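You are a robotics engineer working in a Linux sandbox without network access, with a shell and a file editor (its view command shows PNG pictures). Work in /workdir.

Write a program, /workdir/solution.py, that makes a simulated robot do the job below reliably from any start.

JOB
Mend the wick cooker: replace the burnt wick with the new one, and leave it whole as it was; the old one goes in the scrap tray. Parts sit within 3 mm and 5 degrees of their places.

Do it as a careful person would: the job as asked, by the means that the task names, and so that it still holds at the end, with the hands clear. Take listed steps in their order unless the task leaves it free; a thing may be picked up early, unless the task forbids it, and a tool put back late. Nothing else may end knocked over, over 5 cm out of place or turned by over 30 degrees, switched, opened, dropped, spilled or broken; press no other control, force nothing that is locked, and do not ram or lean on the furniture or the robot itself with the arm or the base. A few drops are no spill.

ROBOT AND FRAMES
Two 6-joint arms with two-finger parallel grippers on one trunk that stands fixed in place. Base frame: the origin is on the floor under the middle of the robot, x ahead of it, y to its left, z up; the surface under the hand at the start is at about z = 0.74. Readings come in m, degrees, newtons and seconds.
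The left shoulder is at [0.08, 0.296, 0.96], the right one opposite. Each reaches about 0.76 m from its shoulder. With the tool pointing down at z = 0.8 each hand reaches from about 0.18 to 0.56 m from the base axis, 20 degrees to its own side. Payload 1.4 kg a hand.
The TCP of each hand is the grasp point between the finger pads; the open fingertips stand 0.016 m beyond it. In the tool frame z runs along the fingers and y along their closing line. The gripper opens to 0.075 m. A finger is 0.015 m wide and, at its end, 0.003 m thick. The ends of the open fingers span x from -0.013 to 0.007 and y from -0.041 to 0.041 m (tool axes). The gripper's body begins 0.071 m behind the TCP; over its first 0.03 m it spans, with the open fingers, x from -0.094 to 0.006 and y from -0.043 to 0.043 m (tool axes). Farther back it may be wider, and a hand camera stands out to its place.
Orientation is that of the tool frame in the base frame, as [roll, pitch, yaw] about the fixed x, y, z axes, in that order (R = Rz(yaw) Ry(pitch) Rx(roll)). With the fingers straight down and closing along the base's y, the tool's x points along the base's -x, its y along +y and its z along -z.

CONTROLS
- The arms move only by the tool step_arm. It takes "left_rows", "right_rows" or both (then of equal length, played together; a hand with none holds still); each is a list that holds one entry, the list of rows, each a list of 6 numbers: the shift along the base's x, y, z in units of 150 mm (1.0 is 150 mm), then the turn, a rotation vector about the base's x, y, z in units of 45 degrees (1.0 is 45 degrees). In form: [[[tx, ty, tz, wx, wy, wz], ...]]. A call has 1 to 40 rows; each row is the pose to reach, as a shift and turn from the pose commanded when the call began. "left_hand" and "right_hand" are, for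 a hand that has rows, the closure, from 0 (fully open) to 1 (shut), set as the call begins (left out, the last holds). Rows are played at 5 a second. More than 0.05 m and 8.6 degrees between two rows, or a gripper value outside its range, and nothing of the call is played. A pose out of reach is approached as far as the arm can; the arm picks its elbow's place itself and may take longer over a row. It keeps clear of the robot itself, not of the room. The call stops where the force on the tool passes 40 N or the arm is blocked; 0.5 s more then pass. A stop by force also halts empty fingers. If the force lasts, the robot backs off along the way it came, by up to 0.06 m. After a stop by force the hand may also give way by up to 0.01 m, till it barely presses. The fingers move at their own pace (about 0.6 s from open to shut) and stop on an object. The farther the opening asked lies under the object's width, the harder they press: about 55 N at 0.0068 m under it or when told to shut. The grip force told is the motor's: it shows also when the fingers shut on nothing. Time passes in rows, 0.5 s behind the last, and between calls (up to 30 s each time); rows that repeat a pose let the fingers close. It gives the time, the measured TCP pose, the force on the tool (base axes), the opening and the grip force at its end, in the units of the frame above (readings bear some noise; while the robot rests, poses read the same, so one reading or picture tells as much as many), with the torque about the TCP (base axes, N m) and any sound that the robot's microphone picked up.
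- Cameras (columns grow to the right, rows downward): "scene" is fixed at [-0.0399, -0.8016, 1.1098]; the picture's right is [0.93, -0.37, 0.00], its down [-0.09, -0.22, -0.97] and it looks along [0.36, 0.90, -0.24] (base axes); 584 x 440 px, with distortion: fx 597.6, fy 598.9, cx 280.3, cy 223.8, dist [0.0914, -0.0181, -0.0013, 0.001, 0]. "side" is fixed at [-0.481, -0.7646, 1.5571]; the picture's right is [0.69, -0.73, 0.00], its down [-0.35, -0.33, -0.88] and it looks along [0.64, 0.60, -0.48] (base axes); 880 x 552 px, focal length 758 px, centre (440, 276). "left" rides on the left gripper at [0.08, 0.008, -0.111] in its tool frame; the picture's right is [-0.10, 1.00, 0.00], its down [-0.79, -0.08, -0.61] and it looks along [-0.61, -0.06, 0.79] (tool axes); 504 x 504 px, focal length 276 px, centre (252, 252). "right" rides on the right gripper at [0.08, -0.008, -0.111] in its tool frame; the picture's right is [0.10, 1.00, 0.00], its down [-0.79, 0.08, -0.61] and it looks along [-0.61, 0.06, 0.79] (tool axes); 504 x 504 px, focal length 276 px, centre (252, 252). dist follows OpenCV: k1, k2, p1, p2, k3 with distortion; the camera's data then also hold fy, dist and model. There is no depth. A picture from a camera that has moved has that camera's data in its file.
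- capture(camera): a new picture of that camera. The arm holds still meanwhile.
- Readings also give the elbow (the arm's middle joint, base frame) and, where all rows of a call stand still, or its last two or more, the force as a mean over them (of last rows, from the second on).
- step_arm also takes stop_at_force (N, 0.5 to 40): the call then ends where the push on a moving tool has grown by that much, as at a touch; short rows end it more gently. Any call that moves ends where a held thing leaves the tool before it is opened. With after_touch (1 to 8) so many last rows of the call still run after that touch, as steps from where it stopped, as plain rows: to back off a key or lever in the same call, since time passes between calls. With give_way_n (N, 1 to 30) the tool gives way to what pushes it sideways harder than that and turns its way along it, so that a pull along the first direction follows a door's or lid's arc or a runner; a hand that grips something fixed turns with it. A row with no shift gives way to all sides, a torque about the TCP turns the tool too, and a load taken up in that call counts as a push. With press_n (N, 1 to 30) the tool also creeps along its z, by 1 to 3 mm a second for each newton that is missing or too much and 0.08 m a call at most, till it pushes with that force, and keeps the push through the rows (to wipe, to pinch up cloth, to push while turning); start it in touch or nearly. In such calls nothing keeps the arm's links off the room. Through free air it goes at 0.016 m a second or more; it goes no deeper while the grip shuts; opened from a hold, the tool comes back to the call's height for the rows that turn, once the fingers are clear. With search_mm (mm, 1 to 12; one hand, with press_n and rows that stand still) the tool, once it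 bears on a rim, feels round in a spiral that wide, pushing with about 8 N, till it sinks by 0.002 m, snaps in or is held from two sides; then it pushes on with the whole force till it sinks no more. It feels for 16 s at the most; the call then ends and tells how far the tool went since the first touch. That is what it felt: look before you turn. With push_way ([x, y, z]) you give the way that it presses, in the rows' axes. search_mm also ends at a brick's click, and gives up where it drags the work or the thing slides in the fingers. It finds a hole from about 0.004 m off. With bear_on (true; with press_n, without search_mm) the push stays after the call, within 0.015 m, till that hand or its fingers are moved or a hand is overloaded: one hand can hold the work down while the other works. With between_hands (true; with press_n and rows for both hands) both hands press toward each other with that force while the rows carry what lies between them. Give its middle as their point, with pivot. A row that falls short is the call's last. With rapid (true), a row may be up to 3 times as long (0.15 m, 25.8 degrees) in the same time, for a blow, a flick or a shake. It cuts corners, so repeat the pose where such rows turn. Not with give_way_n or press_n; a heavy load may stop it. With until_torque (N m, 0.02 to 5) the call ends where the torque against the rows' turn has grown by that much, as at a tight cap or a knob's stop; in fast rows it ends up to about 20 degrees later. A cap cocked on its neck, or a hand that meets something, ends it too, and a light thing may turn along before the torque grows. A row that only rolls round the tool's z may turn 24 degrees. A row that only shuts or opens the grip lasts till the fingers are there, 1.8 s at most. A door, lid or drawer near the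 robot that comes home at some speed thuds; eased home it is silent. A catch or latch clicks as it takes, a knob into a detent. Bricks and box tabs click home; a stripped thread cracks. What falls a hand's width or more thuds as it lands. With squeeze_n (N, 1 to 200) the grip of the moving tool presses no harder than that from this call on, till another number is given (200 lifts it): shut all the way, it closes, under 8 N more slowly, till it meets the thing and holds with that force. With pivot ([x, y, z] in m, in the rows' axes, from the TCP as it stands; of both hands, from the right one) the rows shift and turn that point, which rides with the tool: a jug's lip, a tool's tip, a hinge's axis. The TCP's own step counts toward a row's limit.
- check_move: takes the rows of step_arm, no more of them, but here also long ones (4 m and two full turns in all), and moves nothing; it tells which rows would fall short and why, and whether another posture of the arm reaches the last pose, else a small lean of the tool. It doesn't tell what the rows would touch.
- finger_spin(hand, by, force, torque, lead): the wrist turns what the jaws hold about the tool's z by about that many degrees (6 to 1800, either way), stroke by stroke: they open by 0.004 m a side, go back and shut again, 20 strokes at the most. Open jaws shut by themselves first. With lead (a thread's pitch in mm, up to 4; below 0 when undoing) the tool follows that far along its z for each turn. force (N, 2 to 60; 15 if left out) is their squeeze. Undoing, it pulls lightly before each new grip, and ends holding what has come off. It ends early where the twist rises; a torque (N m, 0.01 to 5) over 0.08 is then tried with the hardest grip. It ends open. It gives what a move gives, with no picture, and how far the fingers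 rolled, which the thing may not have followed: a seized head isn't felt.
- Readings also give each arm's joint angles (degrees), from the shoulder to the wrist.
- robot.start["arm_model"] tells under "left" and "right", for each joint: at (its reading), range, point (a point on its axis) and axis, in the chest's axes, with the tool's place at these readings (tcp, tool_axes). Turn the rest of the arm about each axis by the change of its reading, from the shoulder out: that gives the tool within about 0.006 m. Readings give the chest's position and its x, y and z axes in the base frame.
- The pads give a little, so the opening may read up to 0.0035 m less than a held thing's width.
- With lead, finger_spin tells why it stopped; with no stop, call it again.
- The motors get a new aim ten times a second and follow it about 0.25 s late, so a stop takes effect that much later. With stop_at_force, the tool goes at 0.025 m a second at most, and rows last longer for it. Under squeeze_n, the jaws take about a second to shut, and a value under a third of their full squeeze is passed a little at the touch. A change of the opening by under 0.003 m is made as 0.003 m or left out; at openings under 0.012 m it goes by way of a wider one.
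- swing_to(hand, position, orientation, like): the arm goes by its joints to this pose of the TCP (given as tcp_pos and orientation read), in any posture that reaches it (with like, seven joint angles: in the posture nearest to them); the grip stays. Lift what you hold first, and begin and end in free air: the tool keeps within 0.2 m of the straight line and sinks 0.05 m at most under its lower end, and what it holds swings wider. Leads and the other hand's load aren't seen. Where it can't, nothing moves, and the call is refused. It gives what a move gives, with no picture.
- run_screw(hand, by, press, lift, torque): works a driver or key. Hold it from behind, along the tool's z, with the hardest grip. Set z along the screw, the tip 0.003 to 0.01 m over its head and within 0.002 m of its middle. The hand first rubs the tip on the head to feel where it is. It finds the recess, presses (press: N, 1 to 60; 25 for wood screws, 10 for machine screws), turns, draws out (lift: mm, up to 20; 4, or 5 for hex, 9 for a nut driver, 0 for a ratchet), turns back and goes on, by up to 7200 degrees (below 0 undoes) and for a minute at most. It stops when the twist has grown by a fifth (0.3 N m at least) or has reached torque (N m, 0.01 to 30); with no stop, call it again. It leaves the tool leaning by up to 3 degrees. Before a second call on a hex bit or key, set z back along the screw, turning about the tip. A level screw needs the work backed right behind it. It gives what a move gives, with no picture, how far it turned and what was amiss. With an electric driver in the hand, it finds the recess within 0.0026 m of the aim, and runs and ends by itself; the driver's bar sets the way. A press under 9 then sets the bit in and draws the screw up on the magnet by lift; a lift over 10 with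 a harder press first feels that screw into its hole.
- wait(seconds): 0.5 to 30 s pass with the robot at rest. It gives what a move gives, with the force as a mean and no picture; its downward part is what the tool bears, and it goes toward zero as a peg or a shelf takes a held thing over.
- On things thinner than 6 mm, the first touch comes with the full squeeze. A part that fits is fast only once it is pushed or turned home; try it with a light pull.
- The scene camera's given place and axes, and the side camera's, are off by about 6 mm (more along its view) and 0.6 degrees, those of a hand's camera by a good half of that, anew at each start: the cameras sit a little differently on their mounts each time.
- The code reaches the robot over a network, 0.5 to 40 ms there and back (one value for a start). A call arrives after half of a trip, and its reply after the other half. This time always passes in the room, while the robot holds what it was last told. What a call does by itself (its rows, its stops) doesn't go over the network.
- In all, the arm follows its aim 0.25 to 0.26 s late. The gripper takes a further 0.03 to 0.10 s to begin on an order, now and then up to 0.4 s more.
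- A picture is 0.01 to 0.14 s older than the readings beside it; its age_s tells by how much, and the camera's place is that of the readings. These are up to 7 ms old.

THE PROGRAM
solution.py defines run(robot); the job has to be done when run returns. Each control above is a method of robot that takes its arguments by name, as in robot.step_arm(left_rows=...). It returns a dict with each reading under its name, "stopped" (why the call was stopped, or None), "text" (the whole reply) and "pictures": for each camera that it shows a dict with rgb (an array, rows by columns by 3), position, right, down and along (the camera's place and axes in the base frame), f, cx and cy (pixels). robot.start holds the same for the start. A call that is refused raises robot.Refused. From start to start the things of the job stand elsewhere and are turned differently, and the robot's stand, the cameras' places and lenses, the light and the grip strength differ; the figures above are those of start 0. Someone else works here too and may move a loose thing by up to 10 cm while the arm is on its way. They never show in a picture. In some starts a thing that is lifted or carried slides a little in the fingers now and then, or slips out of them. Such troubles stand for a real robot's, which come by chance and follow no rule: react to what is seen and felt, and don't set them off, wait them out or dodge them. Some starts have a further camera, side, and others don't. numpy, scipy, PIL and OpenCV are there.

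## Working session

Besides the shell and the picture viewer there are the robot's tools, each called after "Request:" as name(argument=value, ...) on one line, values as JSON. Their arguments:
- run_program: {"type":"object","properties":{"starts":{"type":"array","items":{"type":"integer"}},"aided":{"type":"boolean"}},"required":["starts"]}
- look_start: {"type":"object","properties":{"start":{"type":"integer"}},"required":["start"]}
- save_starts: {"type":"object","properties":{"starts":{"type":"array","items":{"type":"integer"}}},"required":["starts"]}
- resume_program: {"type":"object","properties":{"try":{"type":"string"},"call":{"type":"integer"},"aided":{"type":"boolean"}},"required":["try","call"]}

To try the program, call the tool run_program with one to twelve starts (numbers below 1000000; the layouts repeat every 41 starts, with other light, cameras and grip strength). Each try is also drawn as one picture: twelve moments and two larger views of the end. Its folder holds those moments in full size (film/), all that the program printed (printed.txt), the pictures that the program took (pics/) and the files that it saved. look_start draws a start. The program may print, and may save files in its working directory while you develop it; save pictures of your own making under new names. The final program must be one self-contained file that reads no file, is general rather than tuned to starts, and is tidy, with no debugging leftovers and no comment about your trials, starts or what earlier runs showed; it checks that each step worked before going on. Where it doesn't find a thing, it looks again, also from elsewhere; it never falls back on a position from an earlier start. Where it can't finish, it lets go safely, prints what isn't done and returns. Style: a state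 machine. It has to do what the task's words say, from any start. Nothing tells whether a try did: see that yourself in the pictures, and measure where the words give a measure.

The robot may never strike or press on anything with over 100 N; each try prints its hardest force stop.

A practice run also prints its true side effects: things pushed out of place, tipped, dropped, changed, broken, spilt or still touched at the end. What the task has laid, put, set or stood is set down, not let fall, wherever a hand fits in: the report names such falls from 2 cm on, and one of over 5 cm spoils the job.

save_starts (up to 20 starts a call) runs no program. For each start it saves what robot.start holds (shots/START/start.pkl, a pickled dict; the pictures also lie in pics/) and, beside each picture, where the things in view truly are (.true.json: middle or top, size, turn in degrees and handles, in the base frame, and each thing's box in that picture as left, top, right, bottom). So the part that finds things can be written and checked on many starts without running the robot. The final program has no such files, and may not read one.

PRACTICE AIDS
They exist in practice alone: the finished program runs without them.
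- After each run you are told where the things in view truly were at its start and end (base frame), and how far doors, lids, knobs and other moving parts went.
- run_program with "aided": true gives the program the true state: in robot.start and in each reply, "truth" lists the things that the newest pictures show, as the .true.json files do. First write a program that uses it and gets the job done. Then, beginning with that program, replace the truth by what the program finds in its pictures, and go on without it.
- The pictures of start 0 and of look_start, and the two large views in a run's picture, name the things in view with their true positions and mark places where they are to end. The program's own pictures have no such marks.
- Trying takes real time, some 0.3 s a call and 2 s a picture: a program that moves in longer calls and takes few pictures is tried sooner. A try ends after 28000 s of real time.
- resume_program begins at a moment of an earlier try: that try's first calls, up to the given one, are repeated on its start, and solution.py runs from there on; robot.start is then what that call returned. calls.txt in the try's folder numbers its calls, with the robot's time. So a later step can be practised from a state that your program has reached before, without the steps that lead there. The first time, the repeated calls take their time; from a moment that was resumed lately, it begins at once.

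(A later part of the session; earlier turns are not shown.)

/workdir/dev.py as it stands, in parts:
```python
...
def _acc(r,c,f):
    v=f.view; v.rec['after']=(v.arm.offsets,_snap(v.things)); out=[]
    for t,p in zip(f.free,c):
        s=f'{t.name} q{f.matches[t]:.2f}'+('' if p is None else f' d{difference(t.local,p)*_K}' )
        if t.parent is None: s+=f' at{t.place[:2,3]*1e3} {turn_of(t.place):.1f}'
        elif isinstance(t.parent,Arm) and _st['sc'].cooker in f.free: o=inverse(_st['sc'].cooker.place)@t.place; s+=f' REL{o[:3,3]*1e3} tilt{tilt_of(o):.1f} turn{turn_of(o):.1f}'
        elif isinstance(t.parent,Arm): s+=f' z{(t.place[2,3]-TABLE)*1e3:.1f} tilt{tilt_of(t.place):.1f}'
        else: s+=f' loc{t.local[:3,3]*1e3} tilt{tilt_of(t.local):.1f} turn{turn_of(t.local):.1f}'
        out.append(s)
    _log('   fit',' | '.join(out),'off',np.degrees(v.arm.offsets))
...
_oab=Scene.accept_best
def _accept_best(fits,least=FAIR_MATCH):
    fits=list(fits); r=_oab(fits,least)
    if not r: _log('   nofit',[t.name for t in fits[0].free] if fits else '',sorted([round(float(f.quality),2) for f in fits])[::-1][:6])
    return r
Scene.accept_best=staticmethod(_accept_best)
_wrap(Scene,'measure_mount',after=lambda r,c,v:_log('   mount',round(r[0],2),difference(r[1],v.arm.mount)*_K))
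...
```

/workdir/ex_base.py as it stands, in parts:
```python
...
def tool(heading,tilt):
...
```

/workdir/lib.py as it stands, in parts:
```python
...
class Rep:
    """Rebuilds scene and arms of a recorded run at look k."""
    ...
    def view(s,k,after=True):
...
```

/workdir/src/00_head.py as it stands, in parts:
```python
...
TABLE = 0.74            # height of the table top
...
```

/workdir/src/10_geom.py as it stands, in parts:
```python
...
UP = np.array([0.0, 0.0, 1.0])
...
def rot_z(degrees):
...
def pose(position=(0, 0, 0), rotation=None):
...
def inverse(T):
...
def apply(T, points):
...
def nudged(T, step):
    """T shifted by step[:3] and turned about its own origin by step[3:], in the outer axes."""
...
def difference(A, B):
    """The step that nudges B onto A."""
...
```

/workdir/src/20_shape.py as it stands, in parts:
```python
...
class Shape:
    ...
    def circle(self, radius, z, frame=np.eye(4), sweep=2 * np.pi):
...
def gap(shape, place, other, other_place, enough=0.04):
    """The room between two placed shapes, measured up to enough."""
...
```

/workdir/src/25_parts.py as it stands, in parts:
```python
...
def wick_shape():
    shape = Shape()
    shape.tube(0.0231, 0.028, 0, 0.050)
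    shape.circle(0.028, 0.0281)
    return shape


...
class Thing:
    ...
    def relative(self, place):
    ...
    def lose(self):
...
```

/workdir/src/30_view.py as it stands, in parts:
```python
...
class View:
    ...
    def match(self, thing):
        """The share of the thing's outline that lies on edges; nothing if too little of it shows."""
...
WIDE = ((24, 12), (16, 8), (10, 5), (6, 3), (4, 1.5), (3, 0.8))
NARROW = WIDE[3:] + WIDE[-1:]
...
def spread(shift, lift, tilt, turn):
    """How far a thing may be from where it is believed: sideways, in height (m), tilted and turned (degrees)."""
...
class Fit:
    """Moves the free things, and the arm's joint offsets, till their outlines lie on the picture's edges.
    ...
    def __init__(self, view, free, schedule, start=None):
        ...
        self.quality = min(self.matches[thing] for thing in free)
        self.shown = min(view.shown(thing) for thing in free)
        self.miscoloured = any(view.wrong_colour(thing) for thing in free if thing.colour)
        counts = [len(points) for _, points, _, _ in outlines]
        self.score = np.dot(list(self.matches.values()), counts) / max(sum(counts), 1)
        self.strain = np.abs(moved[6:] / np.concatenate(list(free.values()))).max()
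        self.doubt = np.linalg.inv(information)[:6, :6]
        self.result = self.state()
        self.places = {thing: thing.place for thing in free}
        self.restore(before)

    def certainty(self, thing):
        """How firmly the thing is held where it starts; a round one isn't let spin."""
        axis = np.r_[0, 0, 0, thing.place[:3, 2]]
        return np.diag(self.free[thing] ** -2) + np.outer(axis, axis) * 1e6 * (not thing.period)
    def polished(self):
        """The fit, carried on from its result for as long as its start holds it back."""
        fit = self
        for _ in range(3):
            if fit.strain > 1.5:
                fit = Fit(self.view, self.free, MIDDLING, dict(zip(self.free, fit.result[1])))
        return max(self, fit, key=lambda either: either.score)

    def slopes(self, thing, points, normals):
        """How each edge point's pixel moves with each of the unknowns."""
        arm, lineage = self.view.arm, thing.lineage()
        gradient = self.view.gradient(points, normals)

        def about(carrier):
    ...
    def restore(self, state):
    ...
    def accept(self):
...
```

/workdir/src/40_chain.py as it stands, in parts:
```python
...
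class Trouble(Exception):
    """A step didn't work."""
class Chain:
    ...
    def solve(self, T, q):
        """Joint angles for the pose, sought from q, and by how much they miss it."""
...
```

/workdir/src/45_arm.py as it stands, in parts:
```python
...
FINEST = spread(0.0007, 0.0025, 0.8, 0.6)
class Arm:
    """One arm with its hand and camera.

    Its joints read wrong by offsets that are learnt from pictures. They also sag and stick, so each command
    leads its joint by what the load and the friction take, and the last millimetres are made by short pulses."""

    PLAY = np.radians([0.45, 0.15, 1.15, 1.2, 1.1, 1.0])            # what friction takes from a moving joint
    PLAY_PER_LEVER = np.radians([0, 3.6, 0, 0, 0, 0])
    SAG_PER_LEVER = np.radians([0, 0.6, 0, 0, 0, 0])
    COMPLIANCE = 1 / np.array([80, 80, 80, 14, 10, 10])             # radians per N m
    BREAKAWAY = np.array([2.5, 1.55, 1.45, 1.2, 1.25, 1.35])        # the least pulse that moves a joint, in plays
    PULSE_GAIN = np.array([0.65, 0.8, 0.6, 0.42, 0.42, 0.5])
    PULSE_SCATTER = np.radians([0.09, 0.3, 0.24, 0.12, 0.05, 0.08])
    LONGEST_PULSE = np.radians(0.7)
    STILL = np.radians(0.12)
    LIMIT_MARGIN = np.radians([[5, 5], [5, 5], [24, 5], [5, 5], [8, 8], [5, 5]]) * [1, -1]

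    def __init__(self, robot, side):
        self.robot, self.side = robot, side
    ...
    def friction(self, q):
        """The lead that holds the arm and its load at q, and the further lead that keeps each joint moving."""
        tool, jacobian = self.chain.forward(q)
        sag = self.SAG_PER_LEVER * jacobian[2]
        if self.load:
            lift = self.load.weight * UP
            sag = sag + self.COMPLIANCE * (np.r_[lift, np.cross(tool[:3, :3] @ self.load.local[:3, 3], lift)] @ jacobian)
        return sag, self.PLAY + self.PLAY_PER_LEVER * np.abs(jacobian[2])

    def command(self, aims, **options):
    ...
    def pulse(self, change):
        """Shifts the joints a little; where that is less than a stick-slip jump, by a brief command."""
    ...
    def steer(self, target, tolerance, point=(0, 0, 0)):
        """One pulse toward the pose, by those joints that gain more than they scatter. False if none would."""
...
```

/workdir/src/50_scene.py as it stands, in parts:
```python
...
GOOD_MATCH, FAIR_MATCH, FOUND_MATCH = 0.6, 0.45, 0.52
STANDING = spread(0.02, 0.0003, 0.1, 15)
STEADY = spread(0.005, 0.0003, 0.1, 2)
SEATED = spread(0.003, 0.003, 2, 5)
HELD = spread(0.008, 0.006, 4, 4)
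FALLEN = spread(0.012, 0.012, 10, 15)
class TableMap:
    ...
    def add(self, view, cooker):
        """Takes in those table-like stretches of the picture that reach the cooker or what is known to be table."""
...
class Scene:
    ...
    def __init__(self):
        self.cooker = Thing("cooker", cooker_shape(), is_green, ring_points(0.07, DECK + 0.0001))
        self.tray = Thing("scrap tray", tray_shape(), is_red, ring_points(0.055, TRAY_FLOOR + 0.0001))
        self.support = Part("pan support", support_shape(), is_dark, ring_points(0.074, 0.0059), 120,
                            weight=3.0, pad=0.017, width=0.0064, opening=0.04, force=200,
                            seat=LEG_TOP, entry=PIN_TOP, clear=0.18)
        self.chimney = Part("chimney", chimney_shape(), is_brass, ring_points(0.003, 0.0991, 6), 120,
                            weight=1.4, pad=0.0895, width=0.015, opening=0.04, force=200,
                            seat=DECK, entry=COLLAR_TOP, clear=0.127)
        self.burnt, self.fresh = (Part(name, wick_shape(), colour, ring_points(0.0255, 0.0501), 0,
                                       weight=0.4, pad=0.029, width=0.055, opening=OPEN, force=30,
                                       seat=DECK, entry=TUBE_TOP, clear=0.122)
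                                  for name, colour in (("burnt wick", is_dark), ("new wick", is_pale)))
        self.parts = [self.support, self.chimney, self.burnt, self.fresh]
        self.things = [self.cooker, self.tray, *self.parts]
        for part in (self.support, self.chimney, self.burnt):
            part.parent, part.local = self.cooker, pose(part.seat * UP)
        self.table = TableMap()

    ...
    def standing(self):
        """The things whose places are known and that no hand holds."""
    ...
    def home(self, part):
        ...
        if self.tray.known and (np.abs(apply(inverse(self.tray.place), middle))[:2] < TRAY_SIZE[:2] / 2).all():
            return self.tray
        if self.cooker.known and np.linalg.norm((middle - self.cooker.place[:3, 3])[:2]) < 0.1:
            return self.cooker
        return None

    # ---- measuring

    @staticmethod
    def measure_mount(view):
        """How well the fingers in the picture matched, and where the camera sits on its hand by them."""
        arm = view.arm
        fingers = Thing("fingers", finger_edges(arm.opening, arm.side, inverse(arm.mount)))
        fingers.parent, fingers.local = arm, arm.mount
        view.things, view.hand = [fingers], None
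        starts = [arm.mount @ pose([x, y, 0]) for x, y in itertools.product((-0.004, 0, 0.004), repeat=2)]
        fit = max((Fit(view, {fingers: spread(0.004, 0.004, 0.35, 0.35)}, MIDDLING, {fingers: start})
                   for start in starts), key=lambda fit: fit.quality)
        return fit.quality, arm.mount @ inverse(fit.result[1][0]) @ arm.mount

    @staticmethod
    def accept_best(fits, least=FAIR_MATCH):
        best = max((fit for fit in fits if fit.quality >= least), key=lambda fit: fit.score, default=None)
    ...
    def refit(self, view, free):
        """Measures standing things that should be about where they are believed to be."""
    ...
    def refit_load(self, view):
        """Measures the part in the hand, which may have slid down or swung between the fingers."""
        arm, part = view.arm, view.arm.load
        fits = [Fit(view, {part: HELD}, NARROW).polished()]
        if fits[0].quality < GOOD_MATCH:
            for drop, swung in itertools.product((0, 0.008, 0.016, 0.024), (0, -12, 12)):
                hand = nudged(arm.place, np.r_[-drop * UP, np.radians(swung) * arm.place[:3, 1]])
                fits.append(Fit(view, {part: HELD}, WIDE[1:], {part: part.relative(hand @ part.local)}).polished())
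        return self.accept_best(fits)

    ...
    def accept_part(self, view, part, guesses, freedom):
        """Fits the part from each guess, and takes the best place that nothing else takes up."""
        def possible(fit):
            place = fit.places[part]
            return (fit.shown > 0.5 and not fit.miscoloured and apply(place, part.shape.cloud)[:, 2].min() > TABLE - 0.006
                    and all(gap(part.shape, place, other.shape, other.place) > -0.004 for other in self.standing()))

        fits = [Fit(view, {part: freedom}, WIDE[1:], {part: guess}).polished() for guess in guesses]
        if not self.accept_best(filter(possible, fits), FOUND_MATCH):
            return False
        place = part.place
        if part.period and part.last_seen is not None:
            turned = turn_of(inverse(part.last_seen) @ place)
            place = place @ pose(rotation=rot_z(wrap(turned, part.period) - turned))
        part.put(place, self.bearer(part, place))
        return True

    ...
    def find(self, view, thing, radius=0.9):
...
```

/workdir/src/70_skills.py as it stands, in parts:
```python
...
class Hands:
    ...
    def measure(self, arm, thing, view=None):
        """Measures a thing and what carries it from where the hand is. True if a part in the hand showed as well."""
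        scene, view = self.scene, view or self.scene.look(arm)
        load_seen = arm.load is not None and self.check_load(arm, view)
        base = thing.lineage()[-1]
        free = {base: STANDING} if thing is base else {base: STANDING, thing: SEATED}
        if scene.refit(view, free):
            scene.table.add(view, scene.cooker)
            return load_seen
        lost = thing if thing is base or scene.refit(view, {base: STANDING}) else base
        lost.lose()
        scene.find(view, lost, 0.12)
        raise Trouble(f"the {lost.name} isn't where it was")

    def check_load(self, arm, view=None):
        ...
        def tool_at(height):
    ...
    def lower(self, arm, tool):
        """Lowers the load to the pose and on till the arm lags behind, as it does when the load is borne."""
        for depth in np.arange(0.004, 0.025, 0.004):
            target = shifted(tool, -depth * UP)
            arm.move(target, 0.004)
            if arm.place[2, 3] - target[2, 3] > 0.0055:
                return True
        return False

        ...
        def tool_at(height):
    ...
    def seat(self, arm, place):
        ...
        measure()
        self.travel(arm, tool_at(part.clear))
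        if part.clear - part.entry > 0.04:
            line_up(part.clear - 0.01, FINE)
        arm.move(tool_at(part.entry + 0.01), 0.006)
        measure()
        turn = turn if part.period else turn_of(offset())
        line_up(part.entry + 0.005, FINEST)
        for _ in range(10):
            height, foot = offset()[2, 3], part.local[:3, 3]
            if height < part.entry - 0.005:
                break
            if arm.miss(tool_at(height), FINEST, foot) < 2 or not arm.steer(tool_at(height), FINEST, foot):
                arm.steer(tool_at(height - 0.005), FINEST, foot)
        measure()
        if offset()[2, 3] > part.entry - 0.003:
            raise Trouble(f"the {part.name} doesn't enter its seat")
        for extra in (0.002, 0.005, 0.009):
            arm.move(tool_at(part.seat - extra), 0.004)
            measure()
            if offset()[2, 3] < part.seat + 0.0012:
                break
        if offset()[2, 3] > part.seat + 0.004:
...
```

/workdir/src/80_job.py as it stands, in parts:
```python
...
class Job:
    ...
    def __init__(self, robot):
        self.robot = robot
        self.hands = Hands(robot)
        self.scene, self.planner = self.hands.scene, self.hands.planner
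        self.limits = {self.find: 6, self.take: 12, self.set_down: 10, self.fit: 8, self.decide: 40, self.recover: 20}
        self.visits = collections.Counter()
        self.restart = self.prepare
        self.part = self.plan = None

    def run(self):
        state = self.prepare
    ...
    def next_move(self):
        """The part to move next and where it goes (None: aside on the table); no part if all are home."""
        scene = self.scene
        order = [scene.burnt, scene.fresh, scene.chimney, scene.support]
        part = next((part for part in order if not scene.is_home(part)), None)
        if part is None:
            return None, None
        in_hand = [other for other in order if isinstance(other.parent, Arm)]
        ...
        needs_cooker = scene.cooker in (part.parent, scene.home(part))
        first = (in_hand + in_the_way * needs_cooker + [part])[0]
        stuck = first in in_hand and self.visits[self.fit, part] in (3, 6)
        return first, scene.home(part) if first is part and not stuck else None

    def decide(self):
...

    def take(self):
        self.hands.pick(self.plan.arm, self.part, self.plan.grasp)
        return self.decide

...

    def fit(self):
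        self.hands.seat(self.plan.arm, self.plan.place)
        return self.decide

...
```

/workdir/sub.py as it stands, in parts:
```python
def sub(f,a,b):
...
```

View /workdir/v/a.png

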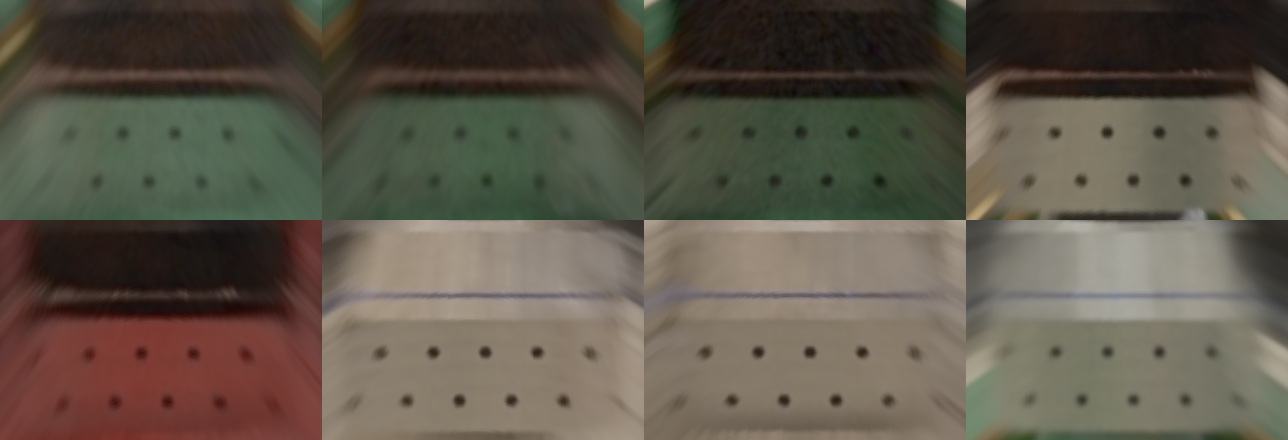

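```bash
cd /workdir; python3 - <<'E'
from sub import sub
sub('25_parts.py','''    shape.circle(0.028, 0.0281)
''','''    for z in (0.0281, 0.0333, 0.0347):
        shape.circle(0.028, z)
''')
sub('45_arm.py','''np.radians([0.45, 0.15, 1.15, 1.2, 1.1, 1.0]) ''','''np.radians([0.45, 0.15, 1.15, 1.3, 1.1, 0.9]) ''')
sub('45_arm.py','''    SAG_PER_LEVER = np.radians([0, 0.6, 0, 0, 0, 0])
''','''    PLAY_PER_NEWTON = np.radians([0, 0.08, 0, 0, 0, 0])
    SAG_PER_LEVER = np.radians([0, 0.3, 1.05, 0, 0, 0])
''')
sub('45_arm.py','np.array([2.5, 1.55, 1.45, 1.2, 1.25, 1.35])','np.array([2.5, 1.58, 1.45, 1.2, 1.35, 1.45])')
sub('45_arm.py','''        sag = self.SAG_PER_LEVER * jacobian[2]
        if self.load:
            lift = self.load.weight * UP
            sag = sag + self.COMPLIANCE * (np.r_[lift, np.cross(tool[:3, :3] @ self.load.local[:3, 3], lift)] @ jacobian)
        return sag, self.PLAY + self.PLAY_PER_LEVER * np.abs(jacobian[2])
''','''        sag, play = self.SAG_PER_LEVER * jacobian[2], self.PLAY + self.PLAY_PER_LEVER * np.abs(jacobian[2])
        if self.load:
            lift = self.load.weight * UP
            sag += self.COMPLIANCE * (np.r_[lift, np.cross(tool[:3, :3] @ self.load.local[:3, 3], lift)] @ jacobian)
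            play += self.PLAY_PER_NEWTON * self.load.weight
        return sag, play
''')
f='30_view.py'
sub(f,'''        self.places = {thing: thing.place for thing in free}
        self.restore(before)
''','''        self.places = {thing: thing.place for thing in free}
        self.locals = {thing: thing.local for thing in free}
        self.restore(before)
        surprise = [np.linalg.norm(difference(self.locals[thing], thing.local) / free[thing]) for thing in free if thing.known]
        self.merit = self.score - 0.025 * min(max(surprise, default=0), 4)
''')
sub(f,'dict(zip(self.free, fit.result[1]))','fit.locals')
sub(f,'''        return max(self, fit, key=lambda either: either.score)
''','''        return max(self, fit, key=lambda either: either.score)

    def spun(self, thing):
        """Further fits, begun from this one's result with the thing turned about its axis."""
        starts = [self.locals[thing] @ pose(rotation=rot_z(turn)) for turn in (-24, -16, -8, 8, 16, 24)]
        return [Fit(self.view, self.free, NARROW, {**self.locals, thing: start}) for start in starts]
''')
f='50_scene.py'
sub(f,'pad=0.0895, width=0.015, opening=0.04','pad=0.091, width=0.015, opening=0.03')
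sub(f,'SEATED = spread(0.003, 0.003, 2, 5)','SEATED = spread(0.003, 0.003, 2, 10)')
sub(f,'HELD = spread(0.008, 0.006, 4, 4)','HELD = spread(0.008, 0.006, 4, 10)')
sub(f,'inverse(fit.result[1][0])','inverse(fit.locals[fingers])')
sub(f,'''    @staticmethod
    def accept_best(fits, least=FAIR_MATCH):
        best = max((fit for fit in fits if fit.quality >= least), key=lambda fit: fit.score, default=None)
        if best:
            best.accept()
        return best is not None
''','''    def accept_best(self, fits, least=FAIR_MATCH):
        """Takes the best of the fits that match well enough. Only its spokes tell how the chimney is turned."""
        best = max((fit for fit in fits if fit.quality >= least), key=lambda fit: fit.merit, default=None)
        if best and self.chimney in best.free:
            best = max(best, *best.spun(self.chimney), key=lambda fit: fit.merit)
        if best:
            best.accept()
        return best is not None

    def has_room(self, part, place):
        """Whether the part could be at this place without being in the table or in another thing."""
        gaps = [gap(part.shape, place, other.shape, other.place) for other in self.standing() if other is not part]
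        return min(apply(place, part.shape.cloud)[:, 2].min() - TABLE, *gaps, 0) > -0.005
''')
sub(f,'''            for drop, swung in itertools.product((0, 0.008, 0.016, 0.024), (0, -12, 12)):
                hand = nudged(arm.place, np.r_[-drop * UP, np.radians(swung) * arm.place[:3, 1]])
                fits.append(Fit(view, {part: HELD}, WIDE[1:], {part: part.relative(hand @ part.local)}).polished())
''','''            for drop, swung in itertools.product(np.arange(-0.016, 0.025, 0.008), (0, -12, 12)):
                hand = nudged(arm.place, np.r_[-drop * UP, np.radians(swung) * arm.place[:3, 1]])
                fit = Fit(view, {part: HELD}, WIDE[1:], {part: part.relative(hand @ part.local)}).polished()
                if self.has_room(part, fit.places[part]):
                    fits.append(fit)
''')
sub(f,'''        def possible(fit):
            place = fit.places[part]
            return (fit.shown > 0.5 and not fit.miscoloured and apply(place, part.shape.cloud)[:, 2].min() > TABLE - 0.006
                    and all(gap(part.shape, place, other.shape, other.place) > -0.004 for other in self.standing()))

        fits = [Fit(view, {part: freedom}, WIDE[1:], {part: guess}).polished() for guess in guesses]
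        if not self.accept_best(filter(possible, fits), FOUND_MATCH):
''','''        fits = [Fit(view, {part: freedom}, WIDE[1:], {part: guess}).polished() for guess in guesses]
        possible = [fit for fit in fits if fit.shown > 0.5 and not fit.miscoloured and self.has_room(part, fit.places[part])]
        if not self.accept_best(possible, FOUND_MATCH):
''')
f='70_skills.py'
sub(f,'''        if scene.refit(view, free):
            scene.table.add(view, scene.cooker)
            return load_seen
        lost = thing if thing is base or scene.refit(view, {base: STANDING}) else base
        lost.lose()
        scene.find(view, lost, 0.12)
        raise Trouble(f"the {lost.name} isn't where it was")
''','''        if not scene.refit(view, free):
            lost = thing if thing is not base and scene.refit(view, {base: STANDING}) else base
            if lost is base or not scene.refit(view, free):
                lost.lose()
                scene.find(view, lost, 0.12)
                raise Trouble(f"the {lost.name} isn't where it was")
        scene.table.add(view, scene.cooker)
        return load_seen
''')
sub(f,'np.arange(0.004, 0.025, 0.004)','np.arange(0.004, 0.037, 0.004)')
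sub(f,'''        for _ in range(10):
            height, foot''','''        for _ in range(14):
            height, foot''')
sub(f,'''                arm.steer(tool_at(height - 0.005), FINEST, foot)
''','''                arm.pulse(arm.chain.solve(tool_at(height - 0.003), arm.q)[0] - arm.q)
''')
f='80_job.py'
sub(f,'''        stuck = first in in_hand and self.visits[self.fit, part] in (3, 6)
        return first, scene.home(part) if first is part and not stuck else None
''','''        grasp_is_poor = in_hand and self.tries_with_grasp >= 3
        return first, scene.home(part) if first is part and not grasp_is_poor else None
''')
sub(f,'''        self.part = self.plan = None
''','''        self.part = self.plan = None
        self.tries_with_grasp = 0
''')
sub(f,'''    def take(self):
''','''    def take(self):
        self.tries_with_grasp = 0
''')
sub(f,'''    def fit(self):
''','''    def fit(self):
        self.tries_with_grasp += 1
''')
sub('/workdir/dev.py','''def _accept_best(fits,least=FAIR_MATCH):
    fits=list(fits); r=_oab(fits,least)''','''def _accept_best(sc,fits,least=FAIR_MATCH):
    fits=list(fits); r=_oab(sc,fits,least)''')
sub('/workdir/dev.py','staticmethod(_accept_best)','_accept_best')
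sub('/workdir/dev.py','''        elif isinstance(t.parent,Arm) and _st['sc'].cooker in f.free: o=''','''        elif isinstance(t.parent,Arm) and np.linalg.norm((t.place-_st['sc'].cooker.place)[:2,3])<.03: o=''')
E
cat > t10.py <<'E'
from lib import *
for run,ks in (('012_start136',(22,28,29,31)),('012_start125',(28,29)),('012_start103',(29,31)),('012_start85',(28,29)),('010_start54',(27,))):
    R=Rep(run)
    for k in ks:
        v=R.view(k,after=False); p=v.arm.load; b=p.place; m=v.match(p); t0=time.time(); ok=R.scene.refit_load(v)
        print(run,k,p.name,ok,f'{m:.2f}->{v.match(p):.2f}',difference(p.place,b)*K,f'{time.time()-t0:.1f}s')
E
python3 t10.py; python3 t8.py; ./mk.sh
```

```text
012_start136 22 chimney True 0.30->0.76 [ 1.13 -0.13 -4.71 -0.11 -0.6   6.14] 0.3s
012_start136 28 burnt wick True 0.51->0.60 [ 0.42  0.66 -0.01  0.11 -0.08 -0.  ] 0.0s
012_start136 29 burnt wick True 0.40->0.71 [ 1.11 -0.5  20.83  0.04 -0.19 -0.01] 1.0s
012_start136 31 burnt wick True 0.35->0.66 [ 0.85 -0.89 20.73 -0.13 -0.04  0.  ] 0.8s
012_start125 28 burnt wick True 0.45->0.54 [ 0.08 -0.76  0.1  -0.08  0.04 -0.07] 0.7s
012_start125 29 burnt wick True 0.32->0.64 [ 1.23  0.42 21.44  0.42 -0.91 -0.2 ] 0.8s
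012_start103 29 burnt wick True 0.54->0.54 [-0.41 -0.57  0.27 -0.01  0.27 -0.  ] 0.5s
012_start103 31 burnt wick True 0.26->0.62 [-0.24  0.01 16.15 -2.01  6.38 -0.05] 0.6s
012_start85 28 burnt wick True 0.29->0.51 [-0.55 -1.03  0.51  0.14 -0.04 -0.  ] 0.5s
012_start85 29 burnt wick True 0.16->0.63 [-1.62  0.05 21.12 -0.22 -2.29  0.21] 0.6s
010_start54 27 burnt wick True 0.21->0.75 [  1.55  -0.91 -18.97  -0.84  -1.57  -0.01] 0.5s
010_start62 20 True 0.3s cooker [ 3.79 -6.32 67.07] tilt 16.8 turn 3.6 q 0.73
010_start62 21 False 1.0s
010_start62 22 True 0.3s cooker [ 3.59 -5.76 66.59] tilt 16.6 turn 3.7 q 0.74
010_start43 13 True 0.2s cooker [  0.82   1.45 138.81] tilt 0.4 turn -0.3 q 0.63
010_start43 14 True 0.2s cooker [ -0.24   0.13 140.03] tilt 0.3 turn -0.3 q 0.66
010_start43 15 True 0.2s cooker [ -0.    -0.32 138.86] tilt 0.3 turn -0.2 q 0.65
010_start54 29 True 0.1s cooker [-0.38  0.46 53.28] tilt 0.6 turn -0.1 q 0.76
010_start54 30 True 0.1s cooker [-1.18 -0.02 53.84] tilt 0.3 turn -1.0 q 0.69
010_start54 31 True 0.2s cooker [-0.22 -0.4  53.65] tilt 1.3 turn -0.1 q 0.73
True [  1.55  -0.91 -18.97  -0.84  -1.57  -0.01]
slid True 0.5s <lib.Arm object at 0x7f5db0ff09e0> [17.8  -0.01 63.36] tilt 161.6 turn -63.0 q 0.75
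True
cocked True 0.7s cooker [ 1.66 -4.57 66.06] tilt 14.8 turn 7.0 q 0.73
True
44 True 0.0s <lib.Arm object at 0x7f5dcd0488c0> [10.46  0.16 43.14] tilt 160.3 turn 88.7 q 0.80
1875 solution.py
```

Request:
run_program(starts=[166,177,124,132,162,147])

```text
start 166: the program ran to its end; ended at 347 s after 213 calls; force stops 0; side effects: none; picture: runs/013_start166/film.png
truly, at the start (base frame, m): wick cooker middle [0.51, 0.355, 0.816], turned -156.0 degrees; new wick middle [0.526, 0.109, 0.765], turned -12.0 degrees; burner chimney middle [0.513, 0.348, 0.844], turned -156.0 degrees; pan support middle [0.513, 0.347, 0.897], turned -156.0 degrees; burnt wick middle [0.513, 0.348, 0.82], turned -156.0 degrees; stove scrap top [0.4, -0.03, 0.744], turned -90.0 degrees; scrap tray middle [0.4, -0.03, 0.754], turned -90.0 degrees
truly, at the end (base frame, m): wick cooker middle [0.51, 0.355, 0.816], turned -156.0 degrees; new wick middle [0.512, 0.348, 0.82], turned 36.0 degrees; burner chimney middle [0.512, 0.347, 0.844], turned -156.0 degrees; pan support middle [0.512, 0.347, 0.897], turned -156.0 degrees; burnt wick middle [0.398, -0.029, 0.769], turned 132.0 degrees; stove scrap top [0.4, -0.03, 0.744], turned -90.0 degrees
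The cooker has its new wick and is whole again; the burnt wick is in the scrap tray.
calls 213 looks 73 robot s 346.8 real s 463 cpu 32

start 177: the program ran to its end; ended at 384 s after 233 calls; force stops 0; side effects: none; picture: runs/013_start177/film.png
truly, at the start (base frame, m): wick cooker middle [0.448, 0.225, 0.816], turned -92.0 degrees; new wick middle [0.643, 0.173, 0.765], turned -159.0 degrees; burner chimney middle [0.455, 0.225, 0.844], turned -92.0 degrees; pan support middle [0.456, 0.225, 0.897], turned -92.0 degrees; burnt wick middle [0.455, 0.225, 0.82], turned -92.0 degrees; stove scrap top [0.4, -0.03, 0.744], turned -90.0 degrees; scrap tray middle [0.4, -0.03, 0.754], turned -90.0 degrees
truly, at the end (base frame, m): wick cooker middle [0.448, 0.225, 0.816], turned -92.0 degrees; new wick middle [0.455, 0.224, 0.82], turned 162.0 degrees; burner chimney middle [0.456, 0.225, 0.844], turned -92.0 degrees; pan support middle [0.457, 0.225, 0.897], turned -92.0 degrees; burnt wick middle [0.399, -0.03, 0.769], turned -107.0 degrees; stove scrap top [0.4, -0.03, 0.744], turned -90.0 degrees
take: the left arm stopped in row 7 (left hand): the held thing left the tool; the commanded pose is now the measured one
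The cooker has its new wick and is whole again; the burnt wick is in the scrap tray.
calls 233 looks 75 robot s 384.5 real s 516 cpu 40

start 124: the program ran to its end; ended at 368 s after 216 calls; force stops 0; side effects: none; picture: runs/013_start124/film.png
truly, at the start (base frame, m): wick cooker middle [0.455, 0.27, 0.816], turned -126.0 degrees; new wick middle [0.551, 0.068, 0.765], turned 54.0 degrees; burner chimney middle [0.461, 0.266, 0.844], turned -126.0 degrees; pan support middle [0.462, 0.265, 0.897], turned -126.0 degrees; burnt wick middle [0.461, 0.266, 0.82], turned -126.0 degrees; stove scrap top [0.4, -0.08, 0.744], turned -90.0 degrees; scrap tray middle [0.4, -0.08, 0.754], turned -90.0 degrees
truly, at the end (base frame, m): wick cooker middle [0.455, 0.27, 0.816], turned -126.0 degrees; new wick middle [0.461, 0.266, 0.82], turned 66.0 degrees; burner chimney middle [0.46, 0.266, 0.844], turned -126.0 degrees; pan support middle [0.462, 0.265, 0.897], turned -125.0 degrees; burnt wick middle [0.4, -0.077, 0.769], turned -168.0 degrees; stove scrap top [0.4, -0.08, 0.744], turned -90.0 degrees
take: the new wick isn't where it was
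The cooker has its new wick and is whole again; the burnt wick is in the scrap tray.
calls 216 looks 70 robot s 367.7 real s 487 cpu 33

start 132: the program ran to its end; ended at 447 s after 262 calls; force stops 0; side effects: none; picture: runs/013_start132/film.png
truly, at the start (base frame, m): wick cooker middle [0.516, 0.184, 0.816], turned -61.0 degrees; new wick middle [0.612, -0.068, 0.765], turned -132.0 degrees; burner chimney middle [0.522, 0.187, 0.844], turned -61.0 degrees; pan support middle [0.523, 0.188, 0.897], turned -61.0 degrees; burnt wick middle [0.522, 0.187, 0.82], turned -61.0 degrees; stove scrap top [0.4, -0.18, 0.744], turned -90.0 degrees; scrap tray middle [0.4, -0.18, 0.754], turned -90.0 degrees
truly, at the end (base frame, m): wick cooker middle [0.516, 0.184, 0.816], turned -61.0 degrees; new wick middle [0.522, 0.187, 0.82], turned -73.0 degrees; burner chimney middle [0.521, 0.188, 0.844], turned -61.0 degrees; pan support middle [0.522, 0.188, 0.897], turned -61.0 degrees; burnt wick middle [0.401, -0.179, 0.769], turned -122.0 degrees; stove scrap top [0.4, -0.18, 0.744], turned -90.0 degrees
take: the new wick isn't where it was
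take: the new wick isn't where it was
The cooker has its new wick and is whole again; the burnt wick is in the scrap tray.
calls 262 looks 81 robot s 447.1 real s 572 cpu 43

start 162: the program ran to its end; ended at 532 s after 288 calls; force stops 0; side effects: none; picture: runs/013_start162/film.png
truly, at the start (base frame, m): wick cooker middle [0.427, -0.023, 0.816], turned -163.0 degrees; new wick middle [0.355, -0.256, 0.765], turned -132.0 degrees; burner chimney middle [0.429, -0.03, 0.844], turned -163.0 degrees; pan support middle [0.429, -0.03, 0.897], turned -163.0 degrees; burnt wick middle [0.429, -0.03, 0.82], turned -163.0 degrees; stove scrap top [0.247, -0.368, 0.744], turned 166.0 degrees; scrap tray middle [0.247, -0.368, 0.754], turned 166.0 degrees; cooker leaflet middle [0.6, -0.352, 0.873], turned -128.0 degrees
truly, at the end (base frame, m): wick cooker middle [0.427, -0.023, 0.816], turned -163.0 degrees; new wick middle [0.429, -0.03, 0.82], turned -124.0 degrees; burner chimney middle [0.429, -0.029, 0.844], turned -163.0 degrees; pan support middle [0.43, -0.03, 0.897], turned -163.0 degrees; burnt wick middle [0.242, -0.365, 0.769], turned 99.0 degrees; stove scrap top [0.247, -0.368, 0.744], turned 166.0 degrees; scrap tray middle [0.247, -0.368, 0.754], turned 166.0 degrees; cooker leaflet middle [0.6, -0.352, 0.873], turned -128.0 degrees
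set_down: the scrap tray isn't where it was
set_down: the scrap tray isn't where it was
set_down: the scrap tray isn't where it was
set_down: the scrap tray isn't where it was
set_down: the scrap tray isn't where it was
set_down: the scrap tray isn't where it was
take: the chimney isn't where it was
The cooker has its new wick and is whole again; the burnt wick is in the scrap tray.
calls 288 looks 97 robot s 531.7 real s 716 cpu 54

start 147: the program ran to its end; ended at 422 s after 248 calls; force stops 0; side effects: none; picture: runs/013_start147/film.png
truly, at the start (base frame, m): wick cooker middle [0.509, 0.103, 0.816], turned -50.0 degrees; new wick middle [0.636, -0.171, 0.765], turned -2.0 degrees; burner chimney middle [0.514, 0.108, 0.844], turned -50.0 degrees; pan support middle [0.515, 0.108, 0.897], turned -50.0 degrees; burnt wick middle [0.514, 0.108, 0.82], turned -50.0 degrees; stove scrap top [0.4, -0.13, 0.744], turned -90.0 degrees; scrap tray middle [0.4, -0.13, 0.754], turned -90.0 degrees
truly, at the end (base frame, m): wick cooker middle [0.509, 0.103, 0.816], turned -50.0 degrees; new wick middle [0.515, 0.107, 0.82], turned 27.0 degrees; burner chimney middle [0.515, 0.107, 0.844], turned -50.0 degrees; pan support middle [0.516, 0.108, 0.897], turned -50.0 degrees; burnt wick middle [0.399, -0.127, 0.769], turned -59.0 degrees; stove scrap top [0.4, -0.13, 0.744], turned -90.0 degrees
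set_down: the scrap tray isn't where it was
take: the new wick isn't where it was
The cooker has its new wick and is whole again; the burnt wick is in the scrap tray.
calls 248 looks 81 robot s 422.2 real s 539 cpu 37
```

```bash
cd /workdir; for r in 013_start177 013_start124 013_start132 013_start147 013_start162; do echo "=== $r"; grep -B7 -A9 "TROUBLE" runs/$r/log.txt | grep -v "follow\|settle\|pulse" | sed 's/ off \[.*//; s/^\[\([0-9]*\) [0-9]*s\]/\1/' | cut -c1-170 | head -60; done
```

```text
=== 013_start177
151 LOOK 47 left [571.2 383.1 839.4]
151    fit chimney q0.63 d[0.4 -0.3 0.0 -0.0 0.0 -0.1] at[575.2 383.7] -69.9
152   grip l 0 -> 0.0148
153 LOOK 48 left [571.7 383.2 839.5]
153    fit chimney q0.71 d[-0.1 0.6 0.0 -0.2 -0.0 0.1] z0.0 tilt0.2
155 !!TEXT stopped in row 7 (left hand): the held thing left the tool; the commanded pose is now the measured one []
155 !!TROUBLE the left arm stopped in row 7 (left hand): the held thing left the tool; the commanded pose is now the measured one
155 == recover left
156   grip l 0 -> 0.0
157   grip l 0.03 -> 0.03
159 LOOK 49 left [572.8 385.2 914.7]
159    fit chimney q0.59 at[572.7 385.6] -64.2
159 == recover right
159  plan chimney left cost 0.1 lean 20 swing -9 to cooker [453.2 228.0 794.8]
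159 == pick left chimney 
=== 013_start124
95   grip l 0.075 -> 0.0749
96 LOOK 33 left [547.7 78.7 828.0]
96    nofit ['new wick'] [0.08, 0.07, 0.02, 0.02, 0.02, 0.01]
96    nofit ['new wick'] [0.02]
96    fit new wick q0.67 at[581.1 140.7] 0.0
96 !!TROUBLE the new wick isn't where it was
96 == recover left
97 == recover right
97  plan new wick left cost 0.4 lean 20 swing 0 to cooker [459.9 269.5 794.9]
97 == pick left new wick 
101   grip l 0.075 -> 0.0749
=== 013_start132
101   grip r 0.075 -> 0.075
102 LOOK 33 right [598.0 -73.3 841.1]
102    nofit ['new wick'] [0.02, 0.02, 0.02, 0.02, 0.01, 0.01]
102    nofit  []
102    nofit ['new wick'] [0.11]
102 !!TROUBLE the new wick isn't where it was
102 == recover left
102 == recover right
103 == search new wick
--
140   grip l 0.075 -> 0.075
141 LOOK 43 left [452.9 1.0 829.7]
141    nofit ['new wick'] [0.23, 0.05, 0.04, 0.03, 0.03, 0.01]
141    nofit ['new wick'] [0.06]
141    fit new wick q0.74 at[426.2 7.5] 0.0
141 !!TROUBLE the new wick isn't where it was
141 == recover left
142 == recover right
142  plan new wick left cost 0.6 lean 15 swing 20 to cooker [506.8 184.5 794.9]
142 == pick left new wick 
144   grip l 0.075 -> 0.075
145 LOOK 44 left [422.1 11.6 828.2]
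145    fit new wick q0.60 d[-1.2 -0.6 -0.0 -0.0 0.0 0.0] at[424.9 6.9] 0.0
=== 013_start147
88 LOOK 30 left [384.2 -130.2 825.2]
88    fit burnt wick q0.65 d[-0.2 0.1 0.2 -0.1 -0.1 0.1] z50.1 tilt0.4
88    nofit ['scrap tray'] [0.43, 0.41, 0.38, 0.28, 0.28, 0.16]
88    fit scrap tray q0.46 at[391.4 -127.2] 89.8
88 !!TROUBLE the scrap tray isn't where it was
88 == recover left
89   grip l 0 -> 0.055
90 LOOK 31 left [382.1 -127.4 817.6]
90    fit burnt wick q0.66 d[-0.0 -0.0 0.1 0.0 -0.0 -0.0] z42.4 tilt1.6
91 == recover right
91  plan burnt wick left cost 0.0 lean 25 swing 0 to scrap tray [391.4 -127.2 744.0]
91 == set_down left scrap tray 
--
107   grip r 0.075 -> 0.075
108 LOOK 35 right [614.8 -180.7 828.1]
108    nofit ['new wick'] [0.02, 0.01, 0.01, 0.01, 0.01, 0.0]
108    nofit ['new wick'] [0.01]
108    fit new wick q0.78 at[599.8 -93.5] 0.0
108 !!TROUBLE the new wick isn't where it was
108 == recover left
108 == recover right
109  plan new wick right cost 3.4 lean 30 swing 0 to table [335.0 25.0 740.0]
109 == pick right new wick 
113   grip r 0.075 -> 0.075
=== 013_start162
112 LOOK 38 right [230.6 -347.0 830.8]
112    fit burnt wick q0.67 d[0.1 0.0 0.0 -0.0 0.1 0.0] z53.3 tilt0.1
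112    nofit ['scrap tray'] [0.21, 0.2, 0.17, 0.08, 0.08, 0.07]
112    nofit ['scrap tray'] [0.41, 0.26, 0.12, 0.06, 0.04]
112 !!TROUBLE the scrap tray isn't where it was
112 == recover left
112 == recover right
113   grip r 0 -> 0.0553
114 LOOK 39 right [230.8 -346.7 830.8]
114    fit burnt wick q0.66 d[0.0 0.0 -0.0 0.0 -0.0 -0.0] z53.3 tilt0.1
115 == search scrap tray
--
118  plan burnt wick right cost 2.9 lean 20 swing -61 to scrap tray [246.3 -367.5 744.0]
118 == set_down right scrap tray 
120 LOOK 41 right [243.8 -362.9 830.2]
120    fit burnt wick q0.66 d[-0.0 -0.0 0.1 0.0 0.0 -0.0] z52.6 tilt0.5
120    nofit ['scrap tray'] [0.43, 0.43, 0.34, 0.29, 0.27, 0.26]
120    nofit ['scrap tray'] [0.45, 0.04]
120 !!TROUBLE the scrap tray isn't where it was
120 == recover left
120 == recover right
121   grip r 0 -> 0.0553
122 LOOK 42 right [243.8 -363.0 830.2]
122    fit burnt wick q0.65 d[0.1 -0.0 -0.1 -0.0 -0.0 0.0] z52.7 tilt0.5
123 == search scrap tray
--
126  plan burnt wick right cost 2.9 lean 20 swing -61 to scrap tray [245.2 -366.9 744.0]
126 == set_down right scrap tray 
128 LOOK 44 right [242.6 -362.8 831.1]
128    fit burnt wick q0.67 d[-0.0 -0.0 0.0 0.1 -0.0 -0.0] z53.5 tilt0.4
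128    nofit ['scrap tray'] [0.43, 0.4, 0.29, 0.28, 0.25, 0.23]
128    nofit ['scrap tray'] [0.43, 0.05]
128 !!TROUBLE the scrap tray isn't where it was
128 == recover left
128 == recover right
129   grip r 0 -> 0.0553
130 LOOK 45 right [242.7 -362.9 831.1]
130    fit burnt wick q0.65 d[0.0 -0.0 0.0 -0.0 0.0 0.0] z53.6 tilt0.4
131 == search scrap tray
--
134  plan burnt wick right cost 2.9 lean 20 swing -61 to scrap tray [243.4 -364.3 744.1]
134 == set_down right scrap tray 
136 LOOK 47 right [241.6 -359.8 831.4]
136    fit burnt wick q0.66 d[0.0 0.0 -0.1 -0.1 -0.0 0.0] z53.9 tilt0.2
136    nofit ['scrap tray'] [0.41, 0.38, 0.34, 0.3, 0.26, 0.14]
136    nofit ['scrap tray'] [0.05]
136 !!TROUBLE the scrap tray isn't where it was
136 == recover left
136 == recover right
137   grip r 0 -> 0.0553
138 LOOK 48 right [241.6 -359.9 831.5]
138    fit burnt wick q0.68 d[0.0 -0.0 -0.0 0.0 0.0 -0.0] z54.0 tilt0.3
139 == search scrap tray
--
142  plan burnt wick right cost 2.9 lean 20 swing -61 to scrap tray [245.0 -367.0 744.0]
142 == set_down right scrap tray 
144 LOOK 50 right [242.6 -362.4 831.3]
144    fit burnt wick q0.66 d[0.0 -0.0 -0.0 0.1 0.0 -0.0] z53.8 tilt0.4
144    nofit ['scrap tray'] [0.44, 0.44, 0.35, 0.33, 0.28, 0.19]
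144    nofit ['scrap tray'] [0.44, 0.04]
```

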